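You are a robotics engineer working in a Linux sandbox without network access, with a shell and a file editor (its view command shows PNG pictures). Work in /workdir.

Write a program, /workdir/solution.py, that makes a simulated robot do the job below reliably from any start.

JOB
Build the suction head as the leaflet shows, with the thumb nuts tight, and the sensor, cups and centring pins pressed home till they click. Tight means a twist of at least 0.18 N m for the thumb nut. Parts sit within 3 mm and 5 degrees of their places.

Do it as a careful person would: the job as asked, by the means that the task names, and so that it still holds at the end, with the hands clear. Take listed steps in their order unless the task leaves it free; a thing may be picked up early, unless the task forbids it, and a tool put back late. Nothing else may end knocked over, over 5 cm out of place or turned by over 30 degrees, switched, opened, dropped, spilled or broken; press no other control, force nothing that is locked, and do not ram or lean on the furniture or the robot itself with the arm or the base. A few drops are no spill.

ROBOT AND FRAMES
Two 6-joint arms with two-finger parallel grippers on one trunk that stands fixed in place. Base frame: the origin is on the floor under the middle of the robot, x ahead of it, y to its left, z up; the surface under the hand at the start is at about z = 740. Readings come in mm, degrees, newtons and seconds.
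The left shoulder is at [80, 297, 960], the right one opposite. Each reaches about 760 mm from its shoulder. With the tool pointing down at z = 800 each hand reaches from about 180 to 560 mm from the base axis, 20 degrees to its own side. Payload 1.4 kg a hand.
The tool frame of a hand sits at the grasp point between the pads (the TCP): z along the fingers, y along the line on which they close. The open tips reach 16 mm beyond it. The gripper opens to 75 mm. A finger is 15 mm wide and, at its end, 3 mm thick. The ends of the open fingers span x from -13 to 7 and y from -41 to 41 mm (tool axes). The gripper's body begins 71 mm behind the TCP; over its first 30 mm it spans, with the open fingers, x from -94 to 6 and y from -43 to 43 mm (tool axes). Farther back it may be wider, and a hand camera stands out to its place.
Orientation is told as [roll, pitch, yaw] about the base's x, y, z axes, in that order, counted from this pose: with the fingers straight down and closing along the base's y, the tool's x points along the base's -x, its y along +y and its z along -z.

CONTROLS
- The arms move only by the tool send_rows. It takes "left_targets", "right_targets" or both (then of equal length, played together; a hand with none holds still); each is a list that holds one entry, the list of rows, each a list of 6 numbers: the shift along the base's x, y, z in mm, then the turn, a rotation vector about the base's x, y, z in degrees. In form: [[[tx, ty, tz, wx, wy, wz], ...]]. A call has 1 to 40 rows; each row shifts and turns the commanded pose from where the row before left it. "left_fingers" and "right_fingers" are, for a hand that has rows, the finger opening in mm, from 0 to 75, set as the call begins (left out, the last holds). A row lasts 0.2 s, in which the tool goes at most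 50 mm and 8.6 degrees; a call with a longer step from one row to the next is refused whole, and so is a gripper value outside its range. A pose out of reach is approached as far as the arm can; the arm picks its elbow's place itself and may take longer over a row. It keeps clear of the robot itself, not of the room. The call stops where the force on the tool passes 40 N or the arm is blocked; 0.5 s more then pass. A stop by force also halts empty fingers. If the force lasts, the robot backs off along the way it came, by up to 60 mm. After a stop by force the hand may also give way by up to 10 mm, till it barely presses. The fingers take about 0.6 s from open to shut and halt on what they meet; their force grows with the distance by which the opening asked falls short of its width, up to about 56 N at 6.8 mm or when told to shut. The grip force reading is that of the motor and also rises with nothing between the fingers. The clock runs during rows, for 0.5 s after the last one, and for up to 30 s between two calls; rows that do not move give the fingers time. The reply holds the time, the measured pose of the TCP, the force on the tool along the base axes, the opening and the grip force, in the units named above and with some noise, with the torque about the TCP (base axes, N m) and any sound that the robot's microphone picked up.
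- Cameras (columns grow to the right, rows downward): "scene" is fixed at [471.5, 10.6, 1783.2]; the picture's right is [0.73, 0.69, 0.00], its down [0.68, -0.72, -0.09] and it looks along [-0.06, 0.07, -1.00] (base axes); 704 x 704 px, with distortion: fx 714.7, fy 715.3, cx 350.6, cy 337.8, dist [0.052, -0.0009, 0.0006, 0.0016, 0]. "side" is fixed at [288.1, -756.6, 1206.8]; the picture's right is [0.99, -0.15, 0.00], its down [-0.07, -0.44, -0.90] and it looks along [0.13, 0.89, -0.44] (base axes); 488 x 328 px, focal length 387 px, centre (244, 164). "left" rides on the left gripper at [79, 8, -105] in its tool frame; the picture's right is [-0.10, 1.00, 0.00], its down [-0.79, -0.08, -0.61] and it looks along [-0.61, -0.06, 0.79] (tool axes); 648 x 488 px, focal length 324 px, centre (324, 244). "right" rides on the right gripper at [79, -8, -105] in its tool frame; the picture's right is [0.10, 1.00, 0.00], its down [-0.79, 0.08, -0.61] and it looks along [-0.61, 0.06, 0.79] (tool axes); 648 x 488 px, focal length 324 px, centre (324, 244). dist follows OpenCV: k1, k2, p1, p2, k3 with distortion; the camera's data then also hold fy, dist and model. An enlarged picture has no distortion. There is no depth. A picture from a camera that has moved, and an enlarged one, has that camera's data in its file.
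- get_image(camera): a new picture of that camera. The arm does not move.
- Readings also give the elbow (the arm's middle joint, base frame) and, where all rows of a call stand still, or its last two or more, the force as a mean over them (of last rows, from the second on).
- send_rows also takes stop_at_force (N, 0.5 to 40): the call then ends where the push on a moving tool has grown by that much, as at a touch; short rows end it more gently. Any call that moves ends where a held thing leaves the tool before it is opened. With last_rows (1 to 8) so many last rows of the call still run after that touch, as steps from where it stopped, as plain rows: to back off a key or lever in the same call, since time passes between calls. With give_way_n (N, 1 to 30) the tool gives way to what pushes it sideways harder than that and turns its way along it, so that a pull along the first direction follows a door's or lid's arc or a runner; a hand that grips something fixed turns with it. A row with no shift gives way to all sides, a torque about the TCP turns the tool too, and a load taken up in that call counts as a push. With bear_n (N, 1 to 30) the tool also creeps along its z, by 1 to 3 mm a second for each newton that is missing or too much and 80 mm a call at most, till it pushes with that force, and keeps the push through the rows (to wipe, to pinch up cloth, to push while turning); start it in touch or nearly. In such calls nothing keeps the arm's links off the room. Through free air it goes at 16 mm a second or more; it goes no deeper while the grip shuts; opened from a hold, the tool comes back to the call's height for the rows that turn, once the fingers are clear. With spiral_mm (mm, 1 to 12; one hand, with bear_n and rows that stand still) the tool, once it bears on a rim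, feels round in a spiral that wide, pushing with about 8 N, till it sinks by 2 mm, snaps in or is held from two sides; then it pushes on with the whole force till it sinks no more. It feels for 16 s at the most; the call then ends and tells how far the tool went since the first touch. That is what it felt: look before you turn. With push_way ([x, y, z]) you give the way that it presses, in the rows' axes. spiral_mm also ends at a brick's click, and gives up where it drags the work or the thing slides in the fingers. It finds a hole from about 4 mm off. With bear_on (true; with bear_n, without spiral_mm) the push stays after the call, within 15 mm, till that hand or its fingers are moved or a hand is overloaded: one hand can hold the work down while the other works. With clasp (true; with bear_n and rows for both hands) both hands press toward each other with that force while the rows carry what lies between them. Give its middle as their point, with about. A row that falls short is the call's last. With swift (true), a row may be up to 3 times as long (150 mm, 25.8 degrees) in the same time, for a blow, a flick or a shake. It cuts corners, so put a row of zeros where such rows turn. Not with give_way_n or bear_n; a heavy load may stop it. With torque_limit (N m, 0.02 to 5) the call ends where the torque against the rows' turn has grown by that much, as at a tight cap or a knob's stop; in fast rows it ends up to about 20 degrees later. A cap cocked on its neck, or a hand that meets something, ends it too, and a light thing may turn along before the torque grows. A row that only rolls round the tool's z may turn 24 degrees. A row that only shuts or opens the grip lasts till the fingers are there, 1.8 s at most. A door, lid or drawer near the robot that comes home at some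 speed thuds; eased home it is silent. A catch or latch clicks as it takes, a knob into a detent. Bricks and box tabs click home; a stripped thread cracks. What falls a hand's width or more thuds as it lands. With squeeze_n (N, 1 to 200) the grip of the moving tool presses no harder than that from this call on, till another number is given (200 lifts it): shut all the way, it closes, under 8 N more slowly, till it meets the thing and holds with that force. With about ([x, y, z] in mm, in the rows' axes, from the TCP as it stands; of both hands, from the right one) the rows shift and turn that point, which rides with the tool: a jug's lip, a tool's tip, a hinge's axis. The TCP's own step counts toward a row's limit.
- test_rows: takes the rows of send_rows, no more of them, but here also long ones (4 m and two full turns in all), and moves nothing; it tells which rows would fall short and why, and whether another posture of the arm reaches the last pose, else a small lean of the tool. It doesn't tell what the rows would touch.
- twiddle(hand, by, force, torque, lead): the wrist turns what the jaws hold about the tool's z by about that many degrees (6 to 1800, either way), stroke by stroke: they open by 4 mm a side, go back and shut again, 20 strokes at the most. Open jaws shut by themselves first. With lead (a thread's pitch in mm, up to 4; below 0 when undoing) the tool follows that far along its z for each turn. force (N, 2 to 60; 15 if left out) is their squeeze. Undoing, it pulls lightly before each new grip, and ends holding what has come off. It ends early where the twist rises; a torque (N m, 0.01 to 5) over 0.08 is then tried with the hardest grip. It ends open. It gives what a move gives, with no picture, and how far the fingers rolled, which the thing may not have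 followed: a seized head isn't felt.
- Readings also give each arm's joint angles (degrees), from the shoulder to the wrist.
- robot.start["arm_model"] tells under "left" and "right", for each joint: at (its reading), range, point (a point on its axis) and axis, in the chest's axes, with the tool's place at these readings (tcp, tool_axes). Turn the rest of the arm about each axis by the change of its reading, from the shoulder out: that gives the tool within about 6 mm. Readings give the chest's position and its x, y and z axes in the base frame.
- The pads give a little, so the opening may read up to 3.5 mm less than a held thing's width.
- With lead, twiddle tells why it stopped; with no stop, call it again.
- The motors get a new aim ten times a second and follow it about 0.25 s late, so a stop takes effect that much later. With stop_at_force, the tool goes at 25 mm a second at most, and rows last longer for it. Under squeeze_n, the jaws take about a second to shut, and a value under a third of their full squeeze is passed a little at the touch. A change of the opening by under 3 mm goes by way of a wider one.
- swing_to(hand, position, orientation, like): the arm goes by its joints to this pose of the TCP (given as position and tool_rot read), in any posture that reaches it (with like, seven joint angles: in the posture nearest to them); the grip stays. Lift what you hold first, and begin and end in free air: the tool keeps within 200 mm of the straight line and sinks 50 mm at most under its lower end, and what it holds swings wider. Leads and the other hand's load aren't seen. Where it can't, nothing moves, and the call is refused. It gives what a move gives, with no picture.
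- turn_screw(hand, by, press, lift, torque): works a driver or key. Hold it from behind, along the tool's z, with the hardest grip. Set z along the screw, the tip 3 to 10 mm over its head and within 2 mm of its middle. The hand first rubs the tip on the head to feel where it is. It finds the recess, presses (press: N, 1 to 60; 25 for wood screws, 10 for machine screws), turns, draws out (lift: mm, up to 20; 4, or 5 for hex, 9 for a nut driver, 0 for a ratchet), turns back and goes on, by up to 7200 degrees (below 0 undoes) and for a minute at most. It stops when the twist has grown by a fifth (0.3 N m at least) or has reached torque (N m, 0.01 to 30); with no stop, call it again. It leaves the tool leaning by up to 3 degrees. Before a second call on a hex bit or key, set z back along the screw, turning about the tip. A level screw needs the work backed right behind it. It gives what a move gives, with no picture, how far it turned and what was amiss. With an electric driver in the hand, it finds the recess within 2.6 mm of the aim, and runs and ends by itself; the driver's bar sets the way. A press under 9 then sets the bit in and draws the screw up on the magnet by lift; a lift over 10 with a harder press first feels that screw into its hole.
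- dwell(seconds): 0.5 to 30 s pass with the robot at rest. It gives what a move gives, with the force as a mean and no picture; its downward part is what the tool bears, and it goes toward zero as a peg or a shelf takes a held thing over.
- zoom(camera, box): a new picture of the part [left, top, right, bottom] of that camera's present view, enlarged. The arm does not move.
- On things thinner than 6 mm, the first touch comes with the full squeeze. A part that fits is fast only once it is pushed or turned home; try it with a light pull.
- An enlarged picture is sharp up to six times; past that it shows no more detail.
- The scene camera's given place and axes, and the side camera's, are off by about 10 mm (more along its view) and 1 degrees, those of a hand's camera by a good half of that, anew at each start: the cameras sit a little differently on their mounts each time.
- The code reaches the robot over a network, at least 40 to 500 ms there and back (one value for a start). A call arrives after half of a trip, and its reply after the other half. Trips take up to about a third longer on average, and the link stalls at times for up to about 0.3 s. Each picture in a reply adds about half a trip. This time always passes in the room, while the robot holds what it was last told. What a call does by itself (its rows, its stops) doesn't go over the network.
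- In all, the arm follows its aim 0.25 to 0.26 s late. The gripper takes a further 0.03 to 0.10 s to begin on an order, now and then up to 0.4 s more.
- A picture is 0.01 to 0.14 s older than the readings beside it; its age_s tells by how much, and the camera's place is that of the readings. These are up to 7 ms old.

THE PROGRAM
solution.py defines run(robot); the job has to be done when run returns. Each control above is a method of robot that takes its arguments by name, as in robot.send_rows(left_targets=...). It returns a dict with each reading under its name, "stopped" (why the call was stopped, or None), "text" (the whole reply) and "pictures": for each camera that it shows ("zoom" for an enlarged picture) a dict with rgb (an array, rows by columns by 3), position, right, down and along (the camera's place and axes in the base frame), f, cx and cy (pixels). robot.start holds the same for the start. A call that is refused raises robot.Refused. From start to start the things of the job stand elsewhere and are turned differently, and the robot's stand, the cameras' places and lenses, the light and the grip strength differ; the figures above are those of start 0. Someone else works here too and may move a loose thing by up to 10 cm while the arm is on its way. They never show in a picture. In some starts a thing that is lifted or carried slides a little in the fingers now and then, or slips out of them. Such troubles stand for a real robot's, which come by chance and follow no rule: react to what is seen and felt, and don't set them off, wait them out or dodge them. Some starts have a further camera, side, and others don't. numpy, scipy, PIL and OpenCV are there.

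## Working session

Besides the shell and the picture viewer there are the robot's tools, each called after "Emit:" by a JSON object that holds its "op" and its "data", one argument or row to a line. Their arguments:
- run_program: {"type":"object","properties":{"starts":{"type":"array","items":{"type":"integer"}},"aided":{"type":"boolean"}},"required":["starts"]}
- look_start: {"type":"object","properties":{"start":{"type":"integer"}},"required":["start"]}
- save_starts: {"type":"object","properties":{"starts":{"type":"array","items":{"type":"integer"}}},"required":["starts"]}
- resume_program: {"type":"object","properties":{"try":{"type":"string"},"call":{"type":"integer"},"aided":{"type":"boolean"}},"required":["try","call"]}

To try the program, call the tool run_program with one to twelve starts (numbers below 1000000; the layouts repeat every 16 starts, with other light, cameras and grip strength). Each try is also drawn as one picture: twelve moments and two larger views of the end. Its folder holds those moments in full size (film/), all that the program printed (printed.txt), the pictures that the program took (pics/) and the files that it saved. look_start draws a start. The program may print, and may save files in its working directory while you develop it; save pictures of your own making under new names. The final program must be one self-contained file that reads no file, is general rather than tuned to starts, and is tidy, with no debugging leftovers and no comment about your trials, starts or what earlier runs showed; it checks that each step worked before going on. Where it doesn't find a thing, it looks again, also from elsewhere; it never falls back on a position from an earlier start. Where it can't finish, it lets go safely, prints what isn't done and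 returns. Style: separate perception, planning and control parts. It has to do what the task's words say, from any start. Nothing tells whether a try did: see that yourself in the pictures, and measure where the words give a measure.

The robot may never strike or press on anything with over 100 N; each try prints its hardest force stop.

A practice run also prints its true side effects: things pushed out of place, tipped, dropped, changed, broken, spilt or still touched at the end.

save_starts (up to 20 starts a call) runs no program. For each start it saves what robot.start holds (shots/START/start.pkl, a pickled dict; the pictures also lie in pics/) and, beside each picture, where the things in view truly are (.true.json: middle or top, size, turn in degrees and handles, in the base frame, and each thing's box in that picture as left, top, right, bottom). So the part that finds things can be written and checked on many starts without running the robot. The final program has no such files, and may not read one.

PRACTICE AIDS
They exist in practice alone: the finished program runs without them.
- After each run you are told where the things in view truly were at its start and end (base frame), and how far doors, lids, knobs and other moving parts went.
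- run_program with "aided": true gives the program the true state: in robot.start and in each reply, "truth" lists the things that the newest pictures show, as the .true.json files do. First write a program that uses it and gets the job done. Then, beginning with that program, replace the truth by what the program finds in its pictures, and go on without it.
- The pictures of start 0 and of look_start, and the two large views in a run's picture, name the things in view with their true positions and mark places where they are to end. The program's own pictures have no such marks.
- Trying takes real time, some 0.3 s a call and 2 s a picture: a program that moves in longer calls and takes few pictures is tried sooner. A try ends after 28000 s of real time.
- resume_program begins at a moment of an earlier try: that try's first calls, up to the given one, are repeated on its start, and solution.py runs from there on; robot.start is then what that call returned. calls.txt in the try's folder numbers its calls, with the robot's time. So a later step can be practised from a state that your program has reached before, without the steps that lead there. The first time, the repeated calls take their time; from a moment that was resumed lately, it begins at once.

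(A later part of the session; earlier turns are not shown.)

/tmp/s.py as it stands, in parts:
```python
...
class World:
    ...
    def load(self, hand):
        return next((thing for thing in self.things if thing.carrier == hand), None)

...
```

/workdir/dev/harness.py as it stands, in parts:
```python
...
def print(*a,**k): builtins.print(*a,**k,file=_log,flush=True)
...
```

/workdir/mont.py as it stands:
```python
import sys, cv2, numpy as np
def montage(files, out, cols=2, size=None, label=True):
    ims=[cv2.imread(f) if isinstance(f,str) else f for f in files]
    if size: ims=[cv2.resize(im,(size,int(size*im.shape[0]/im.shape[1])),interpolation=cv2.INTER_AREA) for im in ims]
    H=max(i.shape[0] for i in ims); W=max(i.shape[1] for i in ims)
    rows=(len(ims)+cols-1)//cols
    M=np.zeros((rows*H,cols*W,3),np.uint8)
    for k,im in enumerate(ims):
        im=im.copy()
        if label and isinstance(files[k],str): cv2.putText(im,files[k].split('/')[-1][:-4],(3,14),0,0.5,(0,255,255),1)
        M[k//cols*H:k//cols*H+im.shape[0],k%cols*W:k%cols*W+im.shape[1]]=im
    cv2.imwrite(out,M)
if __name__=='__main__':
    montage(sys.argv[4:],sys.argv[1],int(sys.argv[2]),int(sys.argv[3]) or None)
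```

View /workdir/runs/027_start171/film.png

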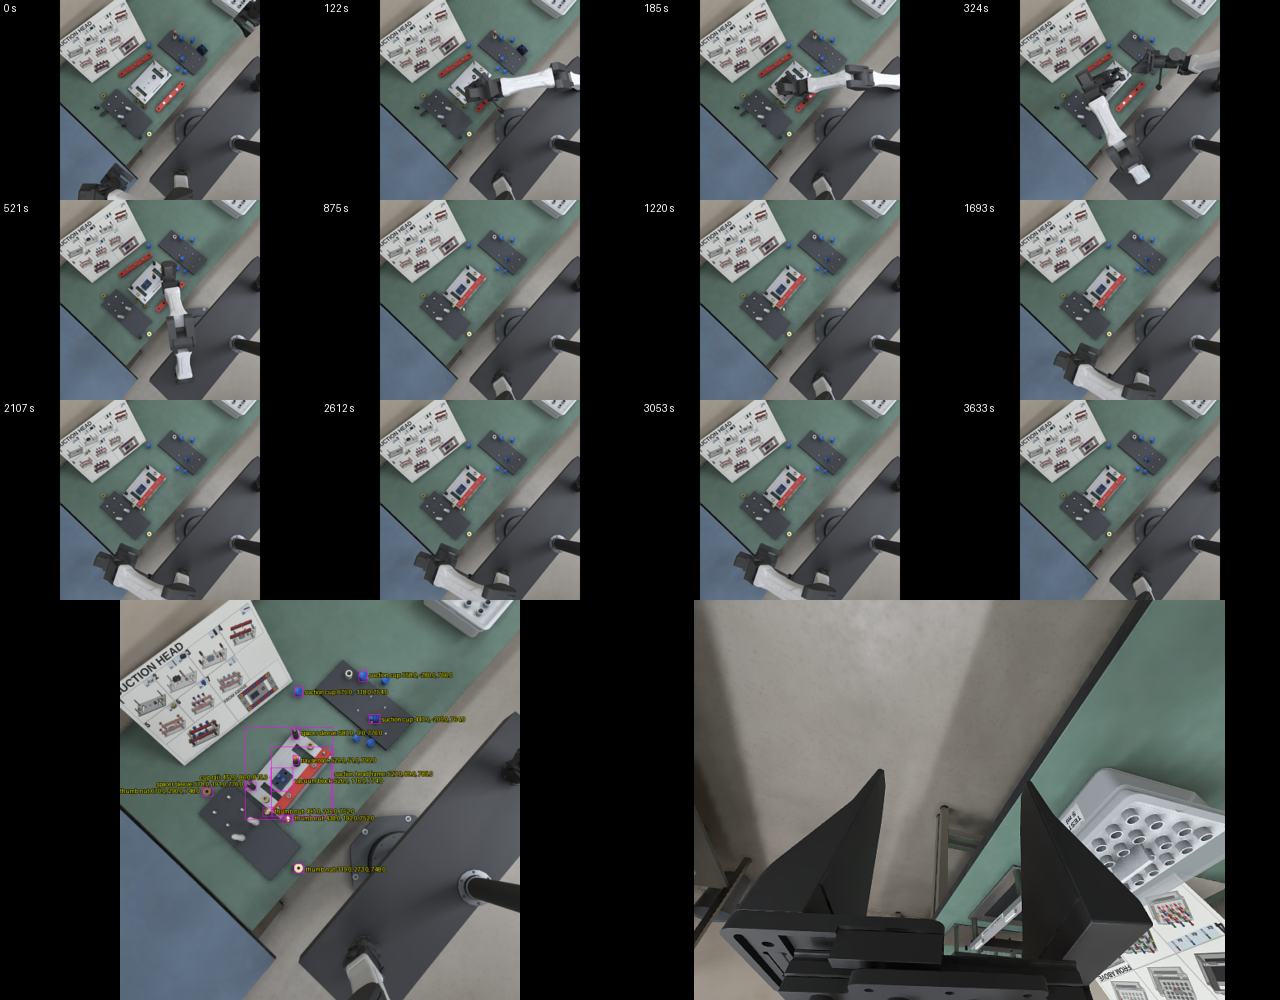

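```bash
cd /workdir/runs/027_start171/pics && ls *.png | sort -n | awk -F_ '$1>=195 && $1<=345' | tr '\n' ' '; echo; python3 - <<'E'
import json,glob,re
for f in sorted(glob.glob('*.json'),key=lambda s:int(s.split('_')[0])):
    n=int(f.split('_')[0])
    if 195<=n<=345 and 'zoom' not in f:
        d=json.load(open(f)); print(f,{k:d[k] for k in d if k in('position','along')})
E
cd /workdir; cat src/m_control.py | sed -n 1,165p
```

```text
205_left.png 206_zoom.png 210_left.png 211_zoom.png 218_left.png 219_zoom.png 221_left.png 222_zoom.png 239_left.png 240_zoom.png 248_left.png 249_zoom.png 252_left.png 253_zoom.png 260_left.png 261_zoom.png 263_left.png 264_zoom.png 281_left.png 282_zoom.png 285_zoom.png 286_zoom.png 287_zoom.png 288_zoom.png 289_zoom.png 290_zoom.png 291_zoom.png 292_zoom.png 297_right.png 309_zoom.png 310_zoom.png 311_zoom.png 312_zoom.png 313_zoom.png 314_zoom.png 315_zoom.png 316_zoom.png 323_zoom.png 324_zoom.png 325_zoom.png 326_zoom.png 327_zoom.png 328_zoom.png 329_zoom.png 330_zoom.png 337_zoom.png 338_zoom.png 339_zoom.png 340_zoom.png 341_zoom.png 342_zoom.png 343_zoom.png 344_zoom.png 
205_left.json {'position': [454.2, 105.0, 847.6], 'along': [0.9234, 0.3301, -0.1962]}
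210_left.json {'position': [520.3, 387.6, 853.4], 'along': [0.9687, -0.1817, -0.1691]}
218_left.json {'position': [395.6, 61.0, 901.1], 'along': [0.5497, -0.8183, -0.1683]}
221_left.json {'position': [396.7, 59.3, 899.3], 'along': [0.5454, -0.8124, -0.2064]}
239_left.json {'position': [393.3, 56.5, 842.7], 'along': [0.5591, -0.7992, -0.2206]}
248_left.json {'position': [393.2, 58.7, 850.5], 'along': [0.5644, -0.7992, -0.2068]}
252_left.json {'position': [242.3, 308.2, 920.8], 'along': [0.7635, 0.0978, -0.6384]}
260_left.json {'position': [385.7, 86.5, 965.6], 'along': [0.5947, 0.4884, -0.6386]}
263_left.json {'position': [382.5, 80.2, 958.5], 'along': [0.6081, 0.495, -0.6206]}
281_left.json {'position': [386.1, 76.4, 909.5], 'along': [0.5785, 0.5345, -0.6161]}
297_right.json {'position': [550.9, -106.7, 861.0], 'along': [0.7477, 0.6287, -0.2136]}
# ======================================================================================
# Control: moving one arm
# ======================================================================================

STILL = [0.0] * 6
FULL_SQUEEZE = 200


class Trouble(Exception):
    """A step did not work. The job takes stock and tries again."""


class Blocked(Trouble):
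    """The arm was stopped by what it met."""


class Lost(Trouble):
    """A part has left the fingers."""


class Arm:
    """Drives one arm by its joints.

    Friction keeps each joint short of its aim by a lag, so the aim is led ahead by that much.
    Where a joint then stops is partly chance, and once at rest it takes a larger lead to break it
    loose. The joints are springs, so the arm pushes by aiming beyond what it touches.
    """

    LAG = np.array([0.23, 0.7, 0.48, 0.42, 0.32, 0.37])
    SCATTER = np.array([0.09, 0.15, 0.25, 0.28, 0.13, 0.13])
    BREAKAWAY = np.array([0.5, 1.2, 1.1, 1.2, 0.7, 0.7])
    STIFFNESS = np.array([80.0, 80, 80, 10, 10, 10])

    def __init__(self, planner, hand):
        self.planner, self.world, self.body, self.hand = planner, planner.world, planner.world.body, hand
        self.calibration, self.links = self.world.calibration, self.world.calibration.links[hand]
        self.eye = Eye(self.world, hand)
        self.aim, self.leads = self.q, np.array([-self.LAG, self.LAG])
        self.shut, self.held_width, self.sounds = False, None, ""

    @property
    def q(self):
        return self.body.joints(self.hand)

    @property
    def tool(self):
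        return self.world.carrier_pose(self.hand)

    @property
    def opening(self):
        return self.body.opening(self.hand)

    def joints(self, tools):
        """The joints for a pose or an array of poses."""
        q = self.calibration.joints(self.hand, tools)
        if self.links.slack(q).min() < 0:
            self.planner.avoid(self.hand, tools.reshape(-1, 4, 4)[self.links.slack(q).argmin()])
            raise Trouble("a pose is out of reach")
        return q

    def act(self, control, **arguments):
        """Makes a call that may move this arm."""
        before = self.q
        reply = self.body.call(control, **arguments)
        self.calibration.arm_moved(self.hand, np.abs(self.q - before).max())
        self.sounds += str(reply.get("heard") or "")
        return reply

    def send(self, rows, opening=None, **options):
        options[self.hand + "_targets"] = [[[float(v) for v in row] for row in rows]]
        if opening is not None:
            options[self.hand + "_fingers"] = float(np.clip(opening, 0, WIDE_OPEN))
        stopped = self.act("send_rows", **options)["stopped"]
        lost = self.held_width and self.opening < self.held_width - 4
        if lost or stopped:
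            self.aim = self.q
            self.relax()
        if lost:
            self.held_width = None
            raise Lost("the part has left the fingers")
        if stopped:
            raise Blocked(stopped)

    def grip(self, squeeze=FULL_SQUEEZE):
        """Shuts the fingers. Gives their opening."""
        self.shut = True
        self.send([STILL], 0, squeeze_n=squeeze)
        return self.opening

    def release(self, opening):
        self.shut, self.held_width = False, None
        self.send([STILL], opening)

    def rows_to(self, aims, pace):
        """Rows that lead the aim through these joint sets, at most `pace` mm a row."""
        marks = np.vstack([self.aim, aims])
        T = self.links.pose(marks)
        steps = np.array([step_between(a, b) for a, b in zip(T, T[1:])])
        lengths = np.maximum(np.linalg.norm(steps[:, :3], axis=1) / pace,
                             np.linalg.norm(steps[:, 3:], axis=1) / (pace / 5.5))
        along = np.r_[0, np.cumsum(lengths + 1e-9)]
        count = int(along[-1]) + 1
        weights = np.r_[0.5, np.ones(count - 1), 0.5, 0.2] if count > 1 else np.array([0.7, 0.3])
        at = np.r_[0, np.cumsum(weights)] / weights.sum() * along[-1]
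        T = self.links.pose(np.array([np.interp(at, along, column) for column in marks.T]).T)
        return [step_between(a, b) for a, b in zip(T, T[1:])]

    def play(self, rows, aim, free, opening=None, **options):
        """Sends rows that end at this aim. Tells whether they ran; in free air they have to."""
        try:
            for first in range(0, len(rows), 40):
                self.send(rows[first:first + 40], opening, **options)
        except Blocked:
            if free:
                raise
            return False
        self.aim = aim
        return True

    def follow(self, path, pace=44.0, opening=None, free=True, **options):
        """Moves through joint sets that lie close together. In free air, it checks that it arrives."""
        lead, last, aims = self.aim - self.neutral(self.q), self.q, []
        for q, neutral in zip(path, self.neutral(path)):
            lead = np.clip(lead + 8 * (q - last), *self.leads)
            aims.append(self.links.within_range(neutral + lead))
            last = q
        ran = self.play(self.rows_to(np.array(aims), pace) + [STILL], aims[-1], free, opening, **options)
        print('   go', ((self.q - last) * 100).round(), (lead * 100).round(), step_between(self.links.pose(last), self.links.pose(self.q))[:3])  # DEV
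        if free and np.abs(self.q - last).max() > 1.3:
            print('  resync', ((self.q - last) * 100).round())  # DEV
            off = step_between(*self.links.pose(np.array([self.q, last])))
            self.relax()
            if np.linalg.norm(off[:3]) > 13 or np.linalg.norm(off[3:]) > 3.5:
                self.planner.avoid(self.hand, self.calibration.tool(self.hand, last))
                raise Blocked("the arm fell short")
        elif free:
            led = np.array([lead <= self.leads[0], lead >= self.leads[1]])
            self.leads = np.clip(self.leads + 0.12 * led * np.clip(last - self.q, -0.5, 0.5),
                                 [-1.7 * self.LAG, 0.4 * self.LAG], [-0.4 * self.LAG, 1.7 * self.LAG])
        return ran

    def travel(self, q, opening=None):
        """Goes to a joint set over all things. The fingers keep their opening till they are clear."""
        up, onward = self.planner.path(self.hand, self.q, q, {self.opening, opening or self.opening})
        if opening and abs(opening - self.opening) > 3 and len(up) > 1:
            self.follow(up)
            up = up[:0]
        self.follow(np.vstack([up, onward]), opening=opening)
        self.relax()

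    def move(self, q, pace=20.0, **options):
        """Goes straight to a joint set."""
        return self.follow(self.planner.line(self.hand, self.q, q), pace, **options)

    def rise(self, height, pace=20.0):
        self.move(self.planner.above(self.hand, self.q, height), pace)

    def set_aim(self, *aims):
        """Gives the joints these aims one after the other, with a row each if they are near."""
        marks, aims = [self.aim], self.links.within_range(aims)
        for aim in aims:
            marks += list(np.linspace(marks[-1], aim, int(np.abs(aim - marks[-1]).max() / 2.5) + 2)[1:])
        T = self.links.pose(np.array(marks))
        return self.play([step_between(a, b) for a, b in zip(T, T[1:])] + [STILL], aims[-1], free=False)
```

```bash
cd /workdir && P=runs/027_start171/pics; python3 mont.py /tmp/m1.png 4 400 $P/28[5-9]_zoom.png $P/29[0-2]_zoom.png $P/309_zoom.png $P/31[0-6]_zoom.png; python3 mont.py /tmp/m2.png 4 400 $P/32[3-9]_zoom.png $P/330_zoom.png $P/33[7-9]_zoom.png $P/34[0-4]_zoom.png; cat $P/297_right.json
```

```text
{"position": [550.9, -106.7, 861.0], "right": [-0.6636, 0.6955, -0.2754], "down": [-0.0246, 0.3477, 0.9373], "along": [0.7477, 0.6287, -0.2136], "f": 323.8, "cx": 324.0, "cy": 244.0, "age_s": 0.049}
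```

View /tmp/m1.png

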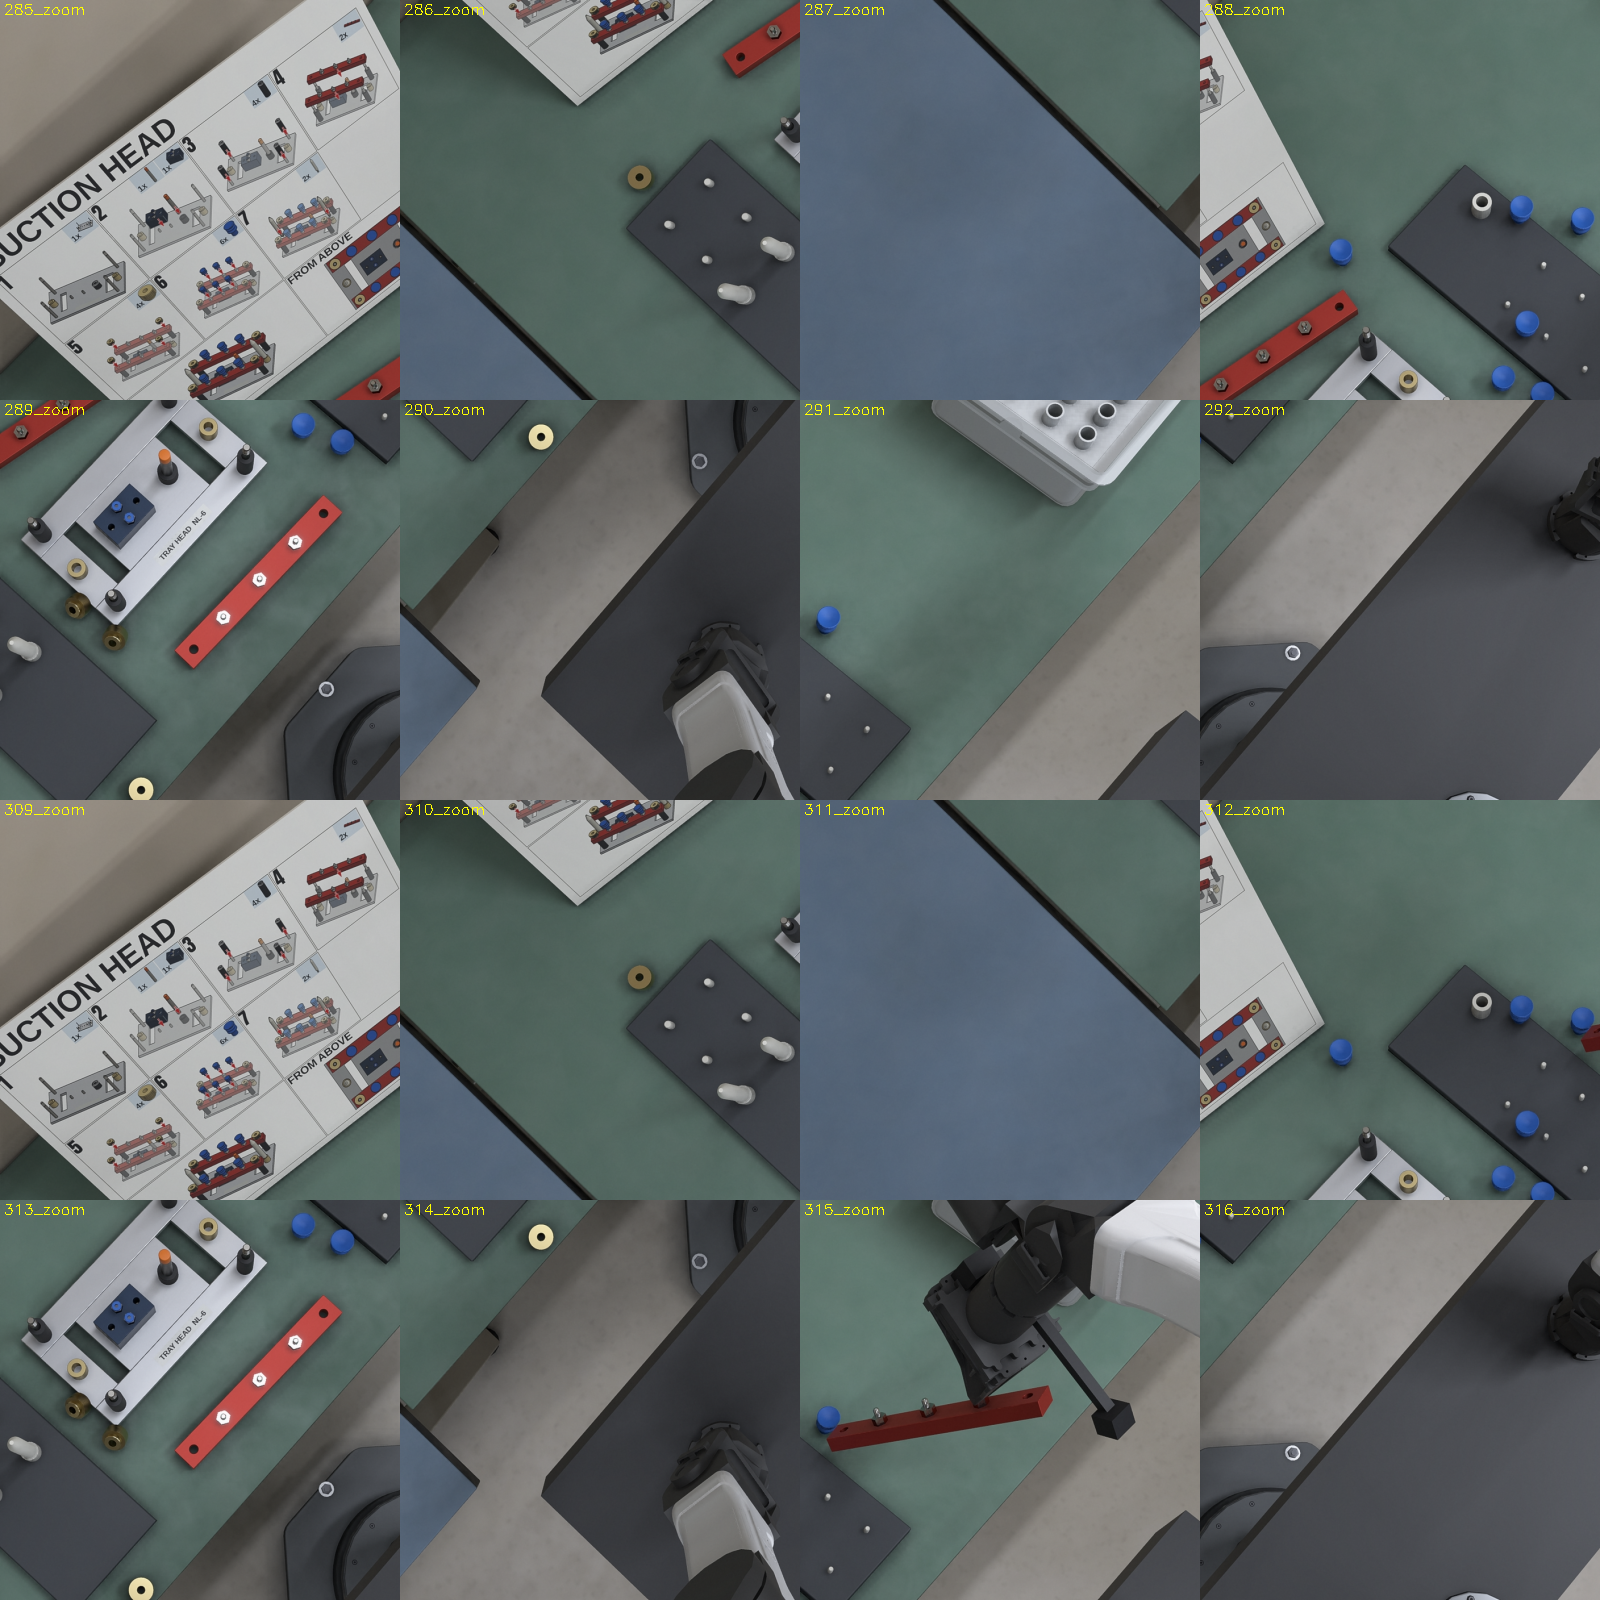

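View /workdir/runs/027_start171/pics/297_right.png

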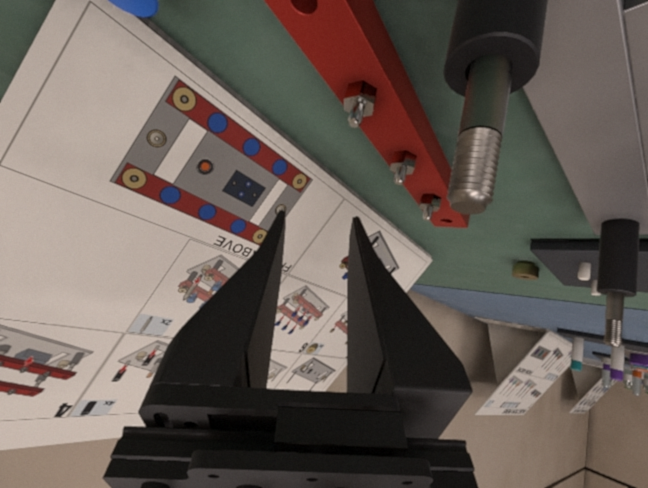

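View /tmp/m2.png

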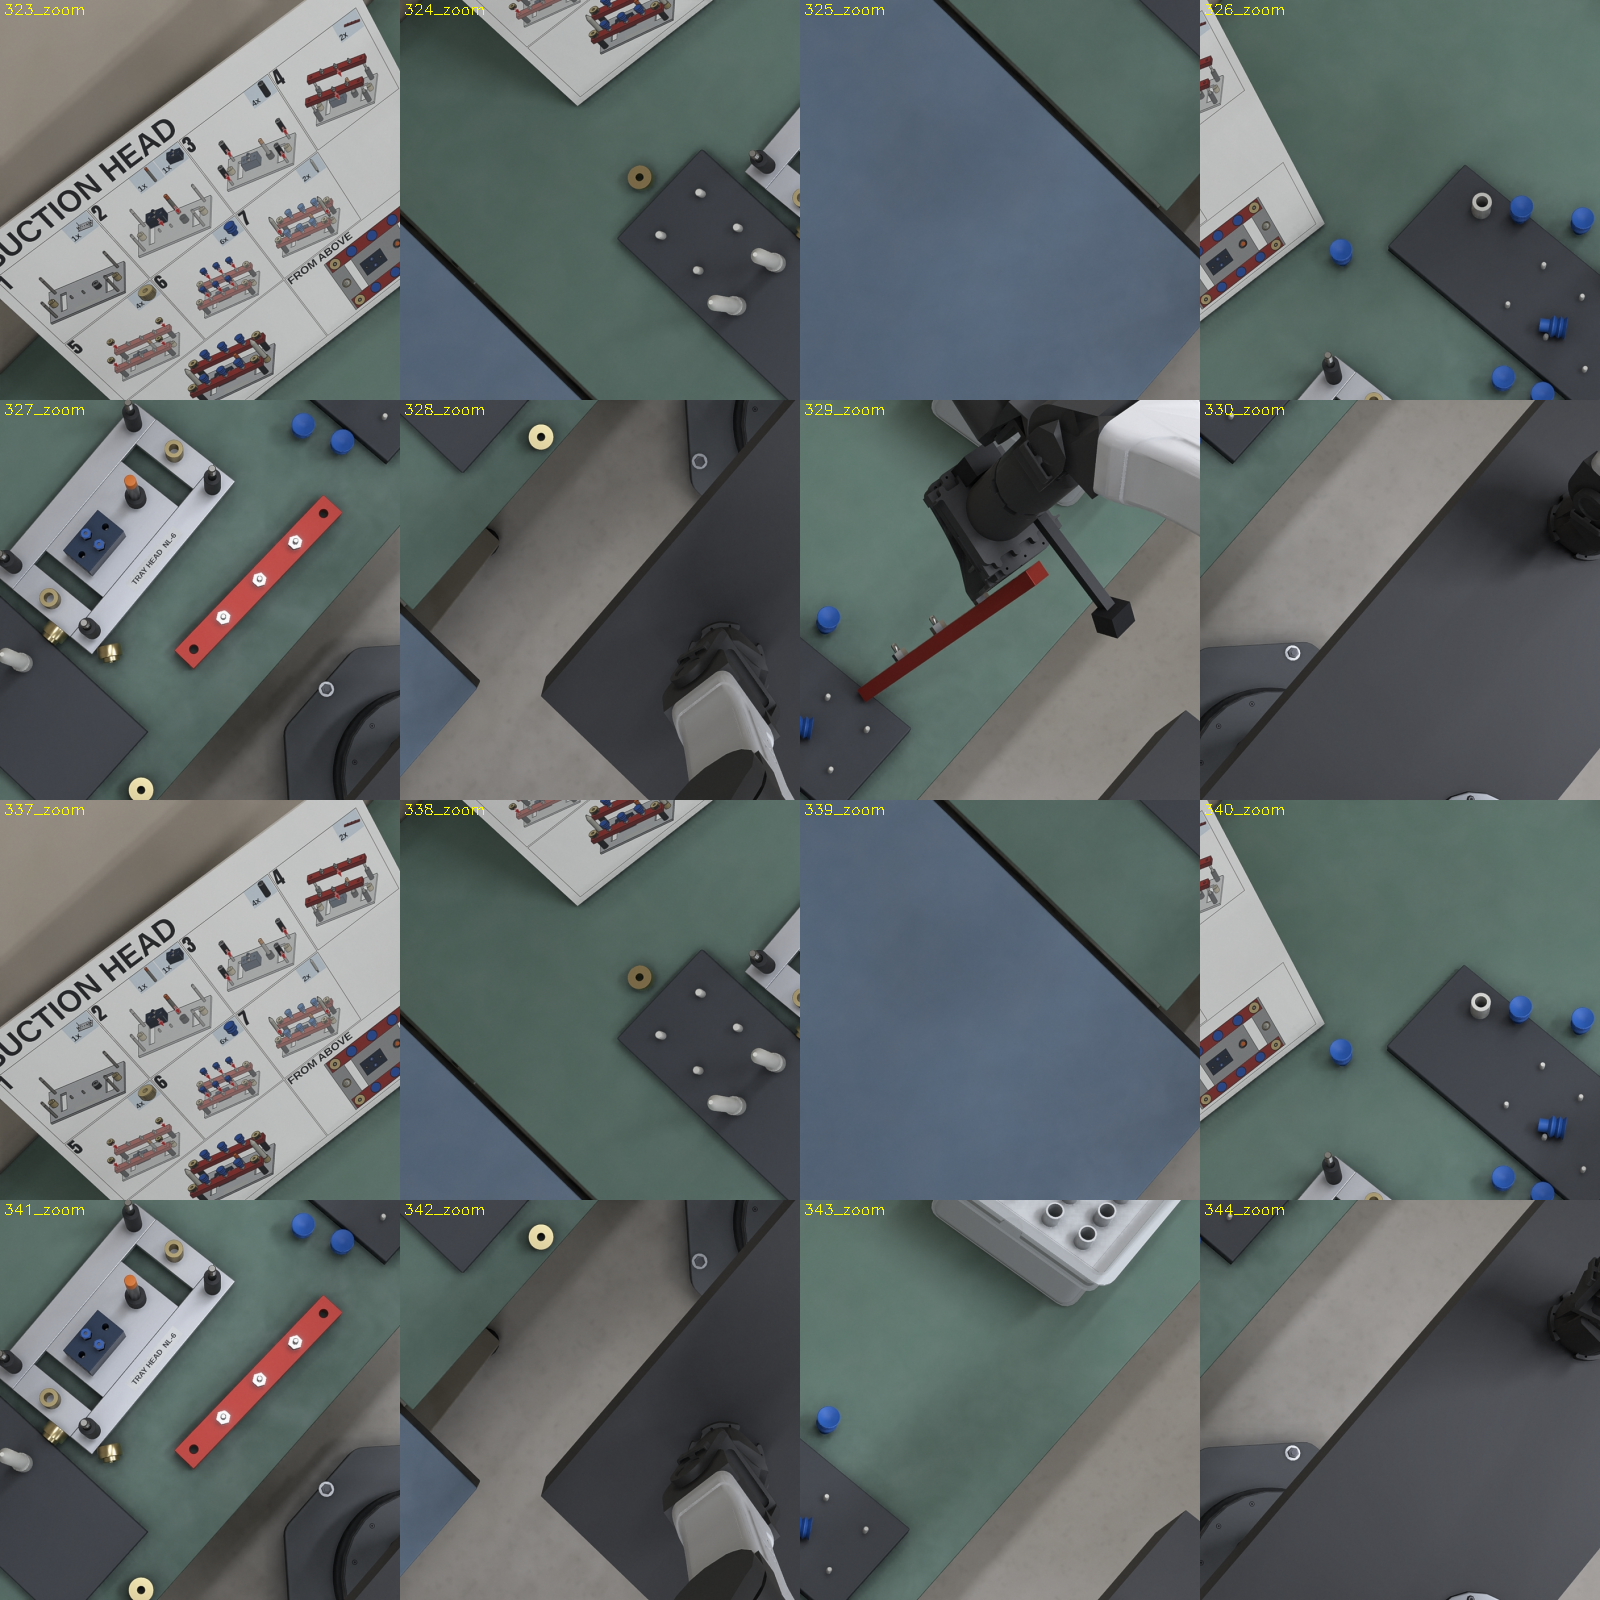

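```bash
cd /workdir && for d in 026_start155 024_start139 023_start123; do echo "== $d"; awk '/^ROUTE cup rail/{n++} n==1' runs/$d/log.txt | head -22 | cut -c1-170; done; echo; grep -h -A14 "^ROUTE cup rail" runs/02[346]_*/log.txt | grep -E "resync" | head -30; grep -n "RAIL" src/*.py | cut -c1-170
```

```text
== 026_start155
ROUTE cup rail [654.8  44.5 740. ] [  0. -55.  59.] left 5.3 724.2
   go [  15.  122. -377.  104.   -7.   32.] [ 24.  72. -56. -42. -27. -29.] [ 5.8 -3.7  9.2]
  resync [  15.  122. -377.  104.   -7.   32.]
  find cup rail 0.77 241 [(0.72, 1)] was 3 off [ 3.8 -1.7  0.2]
  learnt [-0.3  0.1 -0.2  0.   0.  -0. ] rest 756.4 756.4
  pic 337 find
  take right 6.5 [ -20.3 -119.4    0.7  -22.9   13.4  102.8] slant 12 open 29.0
   go [ 34. -54.  60. -16.  -6.  44.] [-22. -76.  46.  44.  26.  37.] [ 1.4 -2.5 -0.3]
   go [  6.  28. -56.  -5.   8. -11.] [ 20.  93. -33. -43.  32. -35.] [1.3 1.  0.8]
  find cup rail 0.78 243 [(0.71, 0)] was 1 off [-4.8  2.3 -0.9]
  learnt [ 0.2  0.   0.6  0.  -0.  -0. ] rest 756.1 756.4
  pic 342 find
  take right 7.2 [-4.4  2.3 -0.3  0.2  0.3  0. ] slant 12 open 29.0
   go [  9. -69.  86. -54.   5.  19.] [ 19.  93.  41. -42. -36.  33.] [-0.   1.1  3. ]
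   trim [-0.9 -2. ] [  0.   0.   0.  53.   0. -60.] [  1.   7. -58.  85.  -3. -39.]
  grip 13.2 [-0.3  0.3  3.8 -0.2 -0.   0.3] [-0.  -0.2 -0.4 -0.1  0.   0.2]
   go [ -10.   -5.   23. -130.  -22.   -5.] [ -4. -90. -33.  22.  29. -34.] [3.9 1.3 1.7]
  resync [ -10.   -5.   23. -130.  -22.   -5.]
CK 348
 LEG seat 0.0 789.0
   go [ -20.   47.  -91. -108.  -39.   11.] [ 18.  99.  35. -36. -36. -34.] [7.3 3.9 3.5]
  frame moved? 0.63 0.63
== 024_start139
ROUTE cup rail [648.1  51.6 740.8] [  0. -55.  59.] right 4.9 679.6
   go [ 17. -12. -21. -14.  14.  -0.] [ 16.  76. -65. -49.  34. -37.] [0.7 2.1 3. ]
  find cup rail 0.77 211 [(0.67, 0)] was 1 off [-0.2  1.3 -2.4]
  learnt [ 0.1 -0.2  1.   0.  -0.1  0. ] rest 755.9 756.4
  pic 293 find
  take right 5.1 [ 0.   1.2 -1.2 -0.1  0.1  0.1] slant 12 open 29.0
   go [   5.   30. -105.   21.   10.  -15.] [  7.  76. -65. -48.  33. -37.] [2.5 1.4 3.1]
   trim [-1.1 -4.3] [  0.   0.   0. 103.   0. -19.] [  2.  22. -69.  74.   4. -13.]
  grip 12.3 [ 2.4  1.4  3.3 -0.1 -0.4  0.2] [ 0.2  1.   1.3  0.2 -0.1  0.4]
   go [ -11.  123. -257.  105.   -9.   -2.] [ -5. -79. -59.  55.  31. -35.] [2.8 0.3 1. ]
  resync [ -11.  123. -257.  105.   -9.   -2.]
CK 299
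 LEG seat 0.0 726.6
   go [   0.   38.  -46. -132.   52.   -2.] [ 14.  73.  54. -50. -39. -35.] [6.8 2.6 1.6]
  resync [   0.   38.  -46. -132.   52.   -2.]
  frame moved? 0.3 0.61
  frame 0.61 492 tool [ 0.1 -0.  -0.1 -0.   0.  -0. ] place [-4.4  2.2  3.1]
  sight cup rail 0.26 195 [0. 0. 0. 0. 0. 0.] along -6.5 sd [1.7 0.7 1.7 1.7 5.2 1.7]
  sight cup rail 0.75 225 [28.7 -2.9 12.   2.2 36.  -2.6] along -8.5 sd [0.7 0.3 1.1 0.3 0.3 0.3]
  pic 303 seat
  misses [[6.54, -7.01, 75.4], [3.36, -38.02, -31.15]] tilt 35.4
CK 303
== 023_start123
ROUTE cup rail [637.3  21.3 740.2] [ 0. 55. 59.] right 6.6 472.4
   go [ -6. -36.  45.  25.   3.  10.] [ 26.  71. -45. -43. -34. -28.] [-1.6 -1.3  0.3]
  find cup rail 0.81 250 [(0.76, 1)] was 2 off [-1.4  1.  -0.4]
  learnt [ 0.1 -0.1  0.1  0.  -0.  -0. ] rest 756.3 756.4
  pic 259 find
  take right 5.7 [ -0.6   4.8   0.6 -15.4  -0.7  -7.6] slant 12 open 29.0
   go [ -0.  30. -77.  49.   4.  23.] [ 27.  75. -50.  40.  45.  32.] [0.3 0.2 0.7]
   go [  5.   9. -57.  12.  10.  -1.] [ 27.  72.  28. -43.  18. -28.] [1.5 1.  2.4]
   trim [-0.4 -3.4] [ 0.  0.  0. 76.  0. 43.] [-10.  15. -50.  61.  -7.  45.]
  grip 13.2 [ 1.8 -0.1  2.9  0.3  0.  -0.5] [-0.5  0.4 -0.1 -0.1  0.1  0.1]
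   go [  3.  27. -77.  18.  -4.  18.] [  0. -78. -44.  34.  34.  15.] [1.2 1.3 1.6]
CK 265
 LEG seat 0.9 506.7
   go [  -7.  -30.  120. -155.  -30.   23.] [-20.  71.  34.  32. -34. -28.] [ 1.5  1.  -1.6]
  resync [  -7.  -30.  120. -155.  -30.   23.]
  frame 0.77 601 tool [ 0.   0.1  0.5 -0.1  0.  -0.1] place [ 1.3 -0.5 -0.5]
  sight cup rail 0.81 228 [ 4.8  0.   5.2 -0.1  7.3  0.2] along 1.9 sd [0.6 0.3 0.9 0.4 0.3 0.3]
  pic 269 seat
  misses [[-1.39, -0.43, 43.89], [-0.99, -1.51, 23.2]] tilt 7.0
CK 269
 LEG seat 0.0 510.9
   go [  1.  45. -68.  13.  19.  17.] [-20. -81.  34. -45. -34.  29.] [ 1.8  0.5 -0.5]

  resync [  -7.  -30.  120. -155.  -30.   23.]
  resync [-17. -12. -60. 131.  -9.  11.]
  resync [  -3.   91. -148.  104.    4.  -10.]
  resync [   8.   98. -184.   83.   16.    5.]
  resync [ -11.  123. -257.  105.   -9.   -2.]
  resync [   0.   38.  -46. -132.   52.   -2.]
  resync [   4.   95. -143.   38.   34.    8.]
  resync [ -16.  -75.  135. -138.   22.   12.]
  resync [  15.  122. -377.  104.   -7.   32.]
src/c_shapes.py:99:RAIL = Kind("cup rail", 2, box((-115, 115), (-13.8, 13.8), (0, BAR_TOP)),
src/i_survey.py:256:        for kind in (RAIL, BLOCK, SENSOR, PIN, CUP, NUT, SLEEVE):
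src/k_plan.py:24:    rails = [Seat(RAIL, frame, (0, 55 * s, rail_foot), STUD_TOP, [(-100, 0, 0), (100, 0, 0)]) for s in SIDES]
src/k_plan.py:98:    Grips(RAIL, hexagon_pinches((-30, -15, 0, 8, 15, 22, 30, 36, 42, 48)),
```

```bash
cd /workdir && sed -n 45,330p src/k_plan.py
```

```text
def slanted(degrees):
    """The turn of a tool about the middle of its pads that lifts one finger."""
    return nudged(np.eye(4), np.r_[0, 0, 0, degrees * X], 9 * Z)


def pinches(width, section, heights, leans=range(-180, 180, 15), yaw=0, depths=(6, 12), cost=0.0):
    """Grips across an upright section (low, high) of a part: the tool's pose, the width and the cost."""
    line = np.outer(np.arange(*section, 0.5), Z)
    for height, lean, depth in itertools.product(heights, leans, depths):
        tool = pose(height * Z, leaning(yaw, lean)) @ pose((1, 0, -depth))
        x, _, z = apply(inverse(tool), line).T
        touch = 0.5 * ((z > -10) & (z < FINGERTIP) & (x < 6.3) & (x > -6.1 - 0.85 * (FINGERTIP - z))).sum()
        if touch > 6:
            yield tool, width, cost + 0.05 * max(0, 14 - touch) + 0.02 * (depth - 6) + (wrap(lean, 180) / 120) ** 2


def hexagon_pinches(leans):
    """Grips on the flats of a rail's hexagons, with the lowest corner of the pads at their foot."""
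    for x, yaw, lean in itertools.product(BARBS, (30, 90, 150), leans):
        R = leaning(yaw, lean)
        corner = np.array([6.3 * np.sign(lean), 0, FINGERTIP])
        aside = 2 * np.sign(lean) * unit(R[:, 0] * (1, 1, 0))
        yield (pose((BAR_TOP + 1) * Z + x * X + aside - R @ corner, R), 13.0,
               (lean / 120) ** 2 + 0.3 * (yaw != 90) + 1.5 * (x != 0))


class Grips:
    """Ways to hold a kind: the tool's poses in its frame, the widths, and what speaks against each.

    slants are the angles by which the fingers may come down askew, to set the part straight as they shut.
    """

    def __init__(self, kind, *lists, slants=(0, 12)):
        self.kind, self.slants = kind, slants
        self.tools, self.widths, self.costs = (np.array(each) for each in zip(*itertools.chain(*lists)))

    def clear_of_palm(self):
        skin = self.kind.shape.skin(10.0)
        clear = [HAND_BODY.distance(apply(inverse(tool), skin)).min() > 6 for tool in self.tools]
        self.tools, self.widths, self.costs = self.tools[clear], self.widths[clear], self.costs[clear]
        return self


HAND_BODY = Shape(*PALM.pieces, *CAMERA.pieces, *WRIST.pieces)
GRIPS = {grips.kind: grips.clear_of_palm() for grips in (
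    Grips(SENSOR, pinches(12, (2, 80), (15, 42, 66))),
    Grips(PIN, pinches(15, (21, 95), (32, 58, 84))),
    Grips(SLEEVE, pinches(18, (1, 44), (22, 35), range(-90, 91, 15)), slants=(0, 12, 24)),
    Grips(NUT, pinches(25, (4.7, 16.7), (11, 14), depths=(9, 13)), slants=(0, 12, 24)),
    Grips(CUP, pinches(24, (12, 28), (17, 22), depths=(8, 13)), slants=(0, 12, 24)),
    Grips(BLOCK, pinches(36, (0, 30), (15, 22), depths=(6,)),
          pinches(56, (0, 30), (15, 22), yaw=90, depths=(6,), cost=0.3)),
    Grips(RAIL, hexagon_pinches((-30, -15, 0, 8, 15, 22, 30, 36, 42, 48)),
          pinches(28, (0, 16), (10,), range(-30, 46, 15), depths=(10,), cost=0.3)))}
FINGER_POINTS = [Shape(*finger.pieces[:2]).skin(6.0) for finger in FINGERS]
BODY_POINTS = np.vstack([WRIST.skin(30.0)] + [shape.skin(16.0) for shape in (
    PALM, CAMERA, *[Shape(finger.pieces[2]) for finger in FINGERS])])


def hand_points(opening):
    """Points on the fingers and on the rest of a hand, in its tool frame."""
    fingers = np.vstack([points + side * opening / 2 * Y for points, side in zip(FINGER_POINTS, SIDES)])
    knuckles = [(x, side * (opening / 2 + 24), z) for side in SIDES
                for x, z in ((7, -46), (-15, -46), (-40, -46), (-64, -46), (-80, -50), (-95, -54))]
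    return fingers, np.vstack([BODY_POINTS, knuckles])


def other_hand(hand):
    return HANDS[1 - HANDS.index(hand)]


def hand_for(point):
    """The hand on whose side a point lies."""
    return "left" if point[1] >= 0 else "right"


# ======================================================================================
# Planning: poses of the tools, and the ways between them
# ======================================================================================

PARKED, ASIDE = np.array([[-75.0, 0, 105, 70, 90, 0], [-12, 14, 102, 54, 90, 0]])


class Option:
    """For each grip, the best pose of one tool at some place, its cost and the fingers' opening there."""

    def __init__(self, tools, costs, openings):
        best = np.arange(len(costs)), costs.argmin(1)
        self.tools, self.costs, self.openings = tools[best], costs[best], openings[best]


class Planner:
    """Weighs poses of the tools and finds clear ways between them."""

    WIDE_GAP, NARROW_GAP, CLEARANCE = 7.0, 3.5, 14.0

    def __init__(self, world):
        self.world, self.calibration = world, world.calibration
        self.failures = []

    def avoid(self, hand, tool):
        """Notes that something went wrong with the tool at this pose."""
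        self.failures.append((hand, tool))

    def strain(self, hand, tools):
        """How awkward these poses are for the arm; infinite where it can't take them."""
        q = self.calibration.joints(hand, tools)
        slack = self.calibration.links[hand].slack(q)
        strain = (0.6 * ((15 - slack).clip(0) / 12) ** 2 + ((62 - q[..., 2]).clip(0) / 20) ** 2
                  + ((np.abs(q[..., 4] - 90) - 30).clip(0) / 50) ** 2 + 0.2 * (q[..., 5] / 118) ** 2)
        for other, tool in self.failures:
            apart = np.linalg.norm(tools[..., :3, 3] - tool[:3, 3], axis=-1) / 30
            askew = np.linalg.norm(tools[..., :3, :3] - tool[:3, :3], axis=(-1, -2)) / 0.6
            strain += (other == hand) * 1.2 * np.exp(-apart ** 2 - askew ** 2)
        return np.where(slack > 2.5, strain, np.inf)

    @staticmethod
    def crowding(terrain, tools, widths):
        """How near a hand at these poses comes to other things, and the best opening for each."""
        costs, openings = np.full(len(tools), np.inf), np.minimum(widths + 2 * Planner.WIDE_GAP, WIDE_OPEN)
        for width, (gap, extra) in itertools.product(np.unique(widths),
                                                     ((Planner.WIDE_GAP, 0), (Planner.NARROW_GAP, 0.4))):
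            these = np.flatnonzero((widths == width) & (costs > extra))
            if len(these):
                fingers, body = (terrain.gaps(tools[these], points) for points in hand_points(width + 2 * gap))
                cost = (extra + 0.5 * (1.5 - fingers[0]).clip(0) + 0.2 * (1.5 - fingers[1]).clip(0, 10)
                        + 0.05 * (1.5 - fingers[2]).clip(0, 10) + 0.015 * (1.5 - fingers[3]).clip(0, 10)
                        + 0.3 * (6 - body[2]).clip(0, 12) + 0.04 * (12 - body[3]).clip(0, 15)
                        + 0.01 * (16 - body[4]).clip(0, 20))
                better = (fingers[0] > -2) & (body[1] > 1) & (cost < costs[these])
                costs[these[better]], openings[these[better]] = cost[better], width + 2 * gap
        return costs, openings

    @staticmethod
    def change(hand, tools, hand_at):
        """The cost of going over to these poses from hand_at, a hand and a tool pose, if there is one."""
        if not hand_at or hand != hand_at[0]:
            return 1.0 if hand_at else 0.0
        return 0.4 * np.linalg.norm(tools[..., :3, :3] - hand_at[1][:3, :3], axis=(-1, -2)).clip(0, 1.5)

    def weigh(self, hand, tools, widths, terrain, rise=0.0):
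        """The costs and openings of tool poses, given by grip, from which the tool must rise so far."""
        costs, openings = np.full(tools.shape[:2], np.inf), widths[:, None] + np.zeros(tools.shape[:2])
        fair = (tools[..., 2, 2] < -0.2) & (np.abs(tools[..., 2, 1]) < 0.55)
        costs[fair] = self.strain(hand, tools[fair]) + 2 * tools[fair][:, 2, 1] ** 2
        if rise:
            costs[fair] = np.maximum(costs[fair], self.strain(hand, pose(rise * Z) @ tools[fair]))
        fair = np.isfinite(costs)
        crowding, openings[fair] = self.crowding(terrain, tools[fair], openings[fair])
        costs[fair] += crowding
        return costs, openings

    def at_spot(self, hand, spot, grips, terrain):
        """How a hand can hold a part that stands at this pose."""
        tools = spot @ grips.kind.turns(15) @ grips.tools[:, None]
        return Option(tools, *self.weigh(hand, tools, grips.widths, terrain))

    def at_part(self, hand, part, terrain, slant=0, hand_at=None):
        """How a hand can take a part. hand_at is a hand and a tool pose to keep near to, if any."""
        T, grips = self.world.pose(part), GRIPS[part.kind]
        if not part.kind.period:
            T = T @ pose(R=turn(heading(T[2, :2]) * Z))
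        socketed = part.kind in HOLDERS and T[2, 2] > 0.9
        tools = T @ part.kind.turns(15) @ grips.tools[:, None] @ slanted(slant)
        costs, openings = self.weigh(hand, tools, grips.widths + abs(slant) // 6, terrain, 25.0 * socketed)
        costs += abs(slant) * (1 if socketed else 0.04) + self.change(hand, tools, hand_at)
        return Option(tools, costs, openings)

    def at_seat(self, hand, seat, grips, terrain, step=15):
        """How a hand can set a part on a seat. With a nut it must have room to turn clockwise."""
        tools = self.world.pose(seat.base) @ seat.local @ seat.kind.turns(step) @ grips.tools[:, None]
        costs, openings = self.weigh(hand, tools, grips.widths, terrain, seat.depth + 15)
        if seat.kind is NUT:
            ahead = np.array([np.roll(costs, k, 1) for k in range(180 // step)])
            costs = np.maximum(ahead[:1 + 60 // step].max(0), 0.6 * ahead.clip(0, 3).mean(0))
        return Option(tools, costs, openings)

    def room_to_turn(self, hand, axis, nut):
        """How far a hand that holds a nut can turn clockwise about an upright axis."""
        tool, angles = self.world.carrier_pose(hand), np.arange(0, 211, 5)
        tools = np.array([nudged(tool, np.r_[0, 0, 0, -degrees * Z], axis) for degrees in angles])
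        costs = self.weigh(hand, tools[None], np.array([25.0]), Terrain(self.world, [nut]), 15)[0][0]
        return angles[max(np.argmin(np.r_[costs < max(3, costs[0] + 1), False]) - 1, 0)]

    def stroke(self, hand, nut, drop):
        """The best way to turn a nut that is to go so much lower: its cost, the tool's first pose and the angle."""
        step, grips = 10, Grips(NUT, pinches(25, (4.7, 16.7), (13,), range(-10, 61, 10), depths=(9,)))
        T = pose(self.world.pose(nut)[:3, 3])
        tools, terrain = T @ NUT.turns(step) @ grips.tools[:, None], Terrain(self.world, [nut])
        costs = np.maximum(*[self.weigh(hand, pose(-down * Z) @ tools, grips.widths, terrain)[0] for down in (0, drop)])
        worst = np.maximum.accumulate([np.roll(costs, k, 1) for k in range(220 // step)])[3:]
        angles = step * np.arange(3, 3 + len(worst))
        costs = 0.4 * (worst + grips.costs[:, None]) - np.log(angles / 220)[:, None, None]
        length, grip, first = np.unravel_index(costs.argmin(), costs.shape)
        return costs.min(), tools[grip, first], angles[length]

    def viewpoint(self, hand, point, height, askew=0.0):
        """A tool pose about so high over a point from which the camera sees it; None if there is none.

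        The tool is turned from the arm's line by about askew.
        """
        facing = heading(point - self.calibration.links[hand].shoulder)
        yaws, leans = np.mgrid[-105:106:15, -15:61:15].reshape(2, -1)
        tools = np.array([pose(point, leaning(facing + yaw, lean))
                          @ pose((0.1 * height, 0, -height / math.cos(math.radians(lean))))
                          for yaw, lean in zip(yaws, leans)])
        costs = self.weigh(hand, tools[None], np.array([WIDE_OPEN - 14]), Terrain(self.world))[0][0]
        costs += ((yaws - askew) / 50) ** 2 + (leans / 60) ** 2
        return tools[costs.argmin()] if np.isfinite(costs.min()) else None

    def above(self, hand, q, height):
        """The joints with the tool so much higher. If it can't rise straight, the whole arm swings up."""
        links, tool = self.calibration.links[hand], self.calibration.tool(hand, q)
        for part in (1, 0.75, 0.5, 0.25, 0):
            raised = self.calibration.joints(hand, shifted(tool, part * height * Z)) if part else q.copy()
            if not part or (links.slack(raised) > 2 and raised[2] > min(40, q[2] - 3)):
                raised[1] -= math.degrees((1 - part) * height / np.linalg.norm((tool[:3, 3] - links.shoulder)[:2]))
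                return raised

    def path(self, hand, start, goal, openings):
        """Joint sets that lead up from start, and others that lead on over all things and down to goal."""
        terrain, load = Terrain(self.world), self.world.load(hand)
        points = np.vstack([*hand_points(max(openings)), hand_points(min(openings))[0]]
                           + ([apply(load.local, load.kind.shape.skin(8.0))] if load else []))

        def clearest(ways):
            gaps = []
            for way in ways:
                gaps.append(terrain.gaps(self.calibration.tool(hand, np.atleast_2d(way)), points)[-1].min())
                if gaps[-1] > self.CLEARANCE:
                    return way
            return ways[int(np.argmax(np.array(gaps) - 0.5 * np.arange(len(gaps))))]

        first, last = (clearest([self.above(hand, q, height) for height in (0, 15, 30, 50, 75, 100, 130)])
                       for q in (start, goal))
        share = np.linspace(0, 1, int(np.abs(last - first).max() / 1.5) + 6)[:, None]
        arch = np.sqrt(np.sin(math.pi * share).clip(0)) * np.eye(6)[1]
        cruise = clearest([first + share * (last - first) - lift * arch for lift in (0, 2, 4, 7, 11, 16, 22)])
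        return self.line(hand, start, first), np.vstack([cruise[1:], self.line(hand, last, goal)])

    def line(self, hand, start, goal):
        """Joint sets of a straight move of the tool, as far as the arm can make one."""
        A, B = self.calibration.tool(hand, np.array([start, goal]))
        step = step_between(A, B)
        count = int(max(np.linalg.norm(step[:3]) / 5, np.linalg.norm(step[3:]) / 2)) + 1
        way = self.calibration.joints(hand, np.array([nudged(A, step * (k + 1) / count) for k in range(count)]))
        return way if self.calibration.links[hand].slack(way).min() > 0 else np.linspace(start, goal, count + 1)[1:]
```

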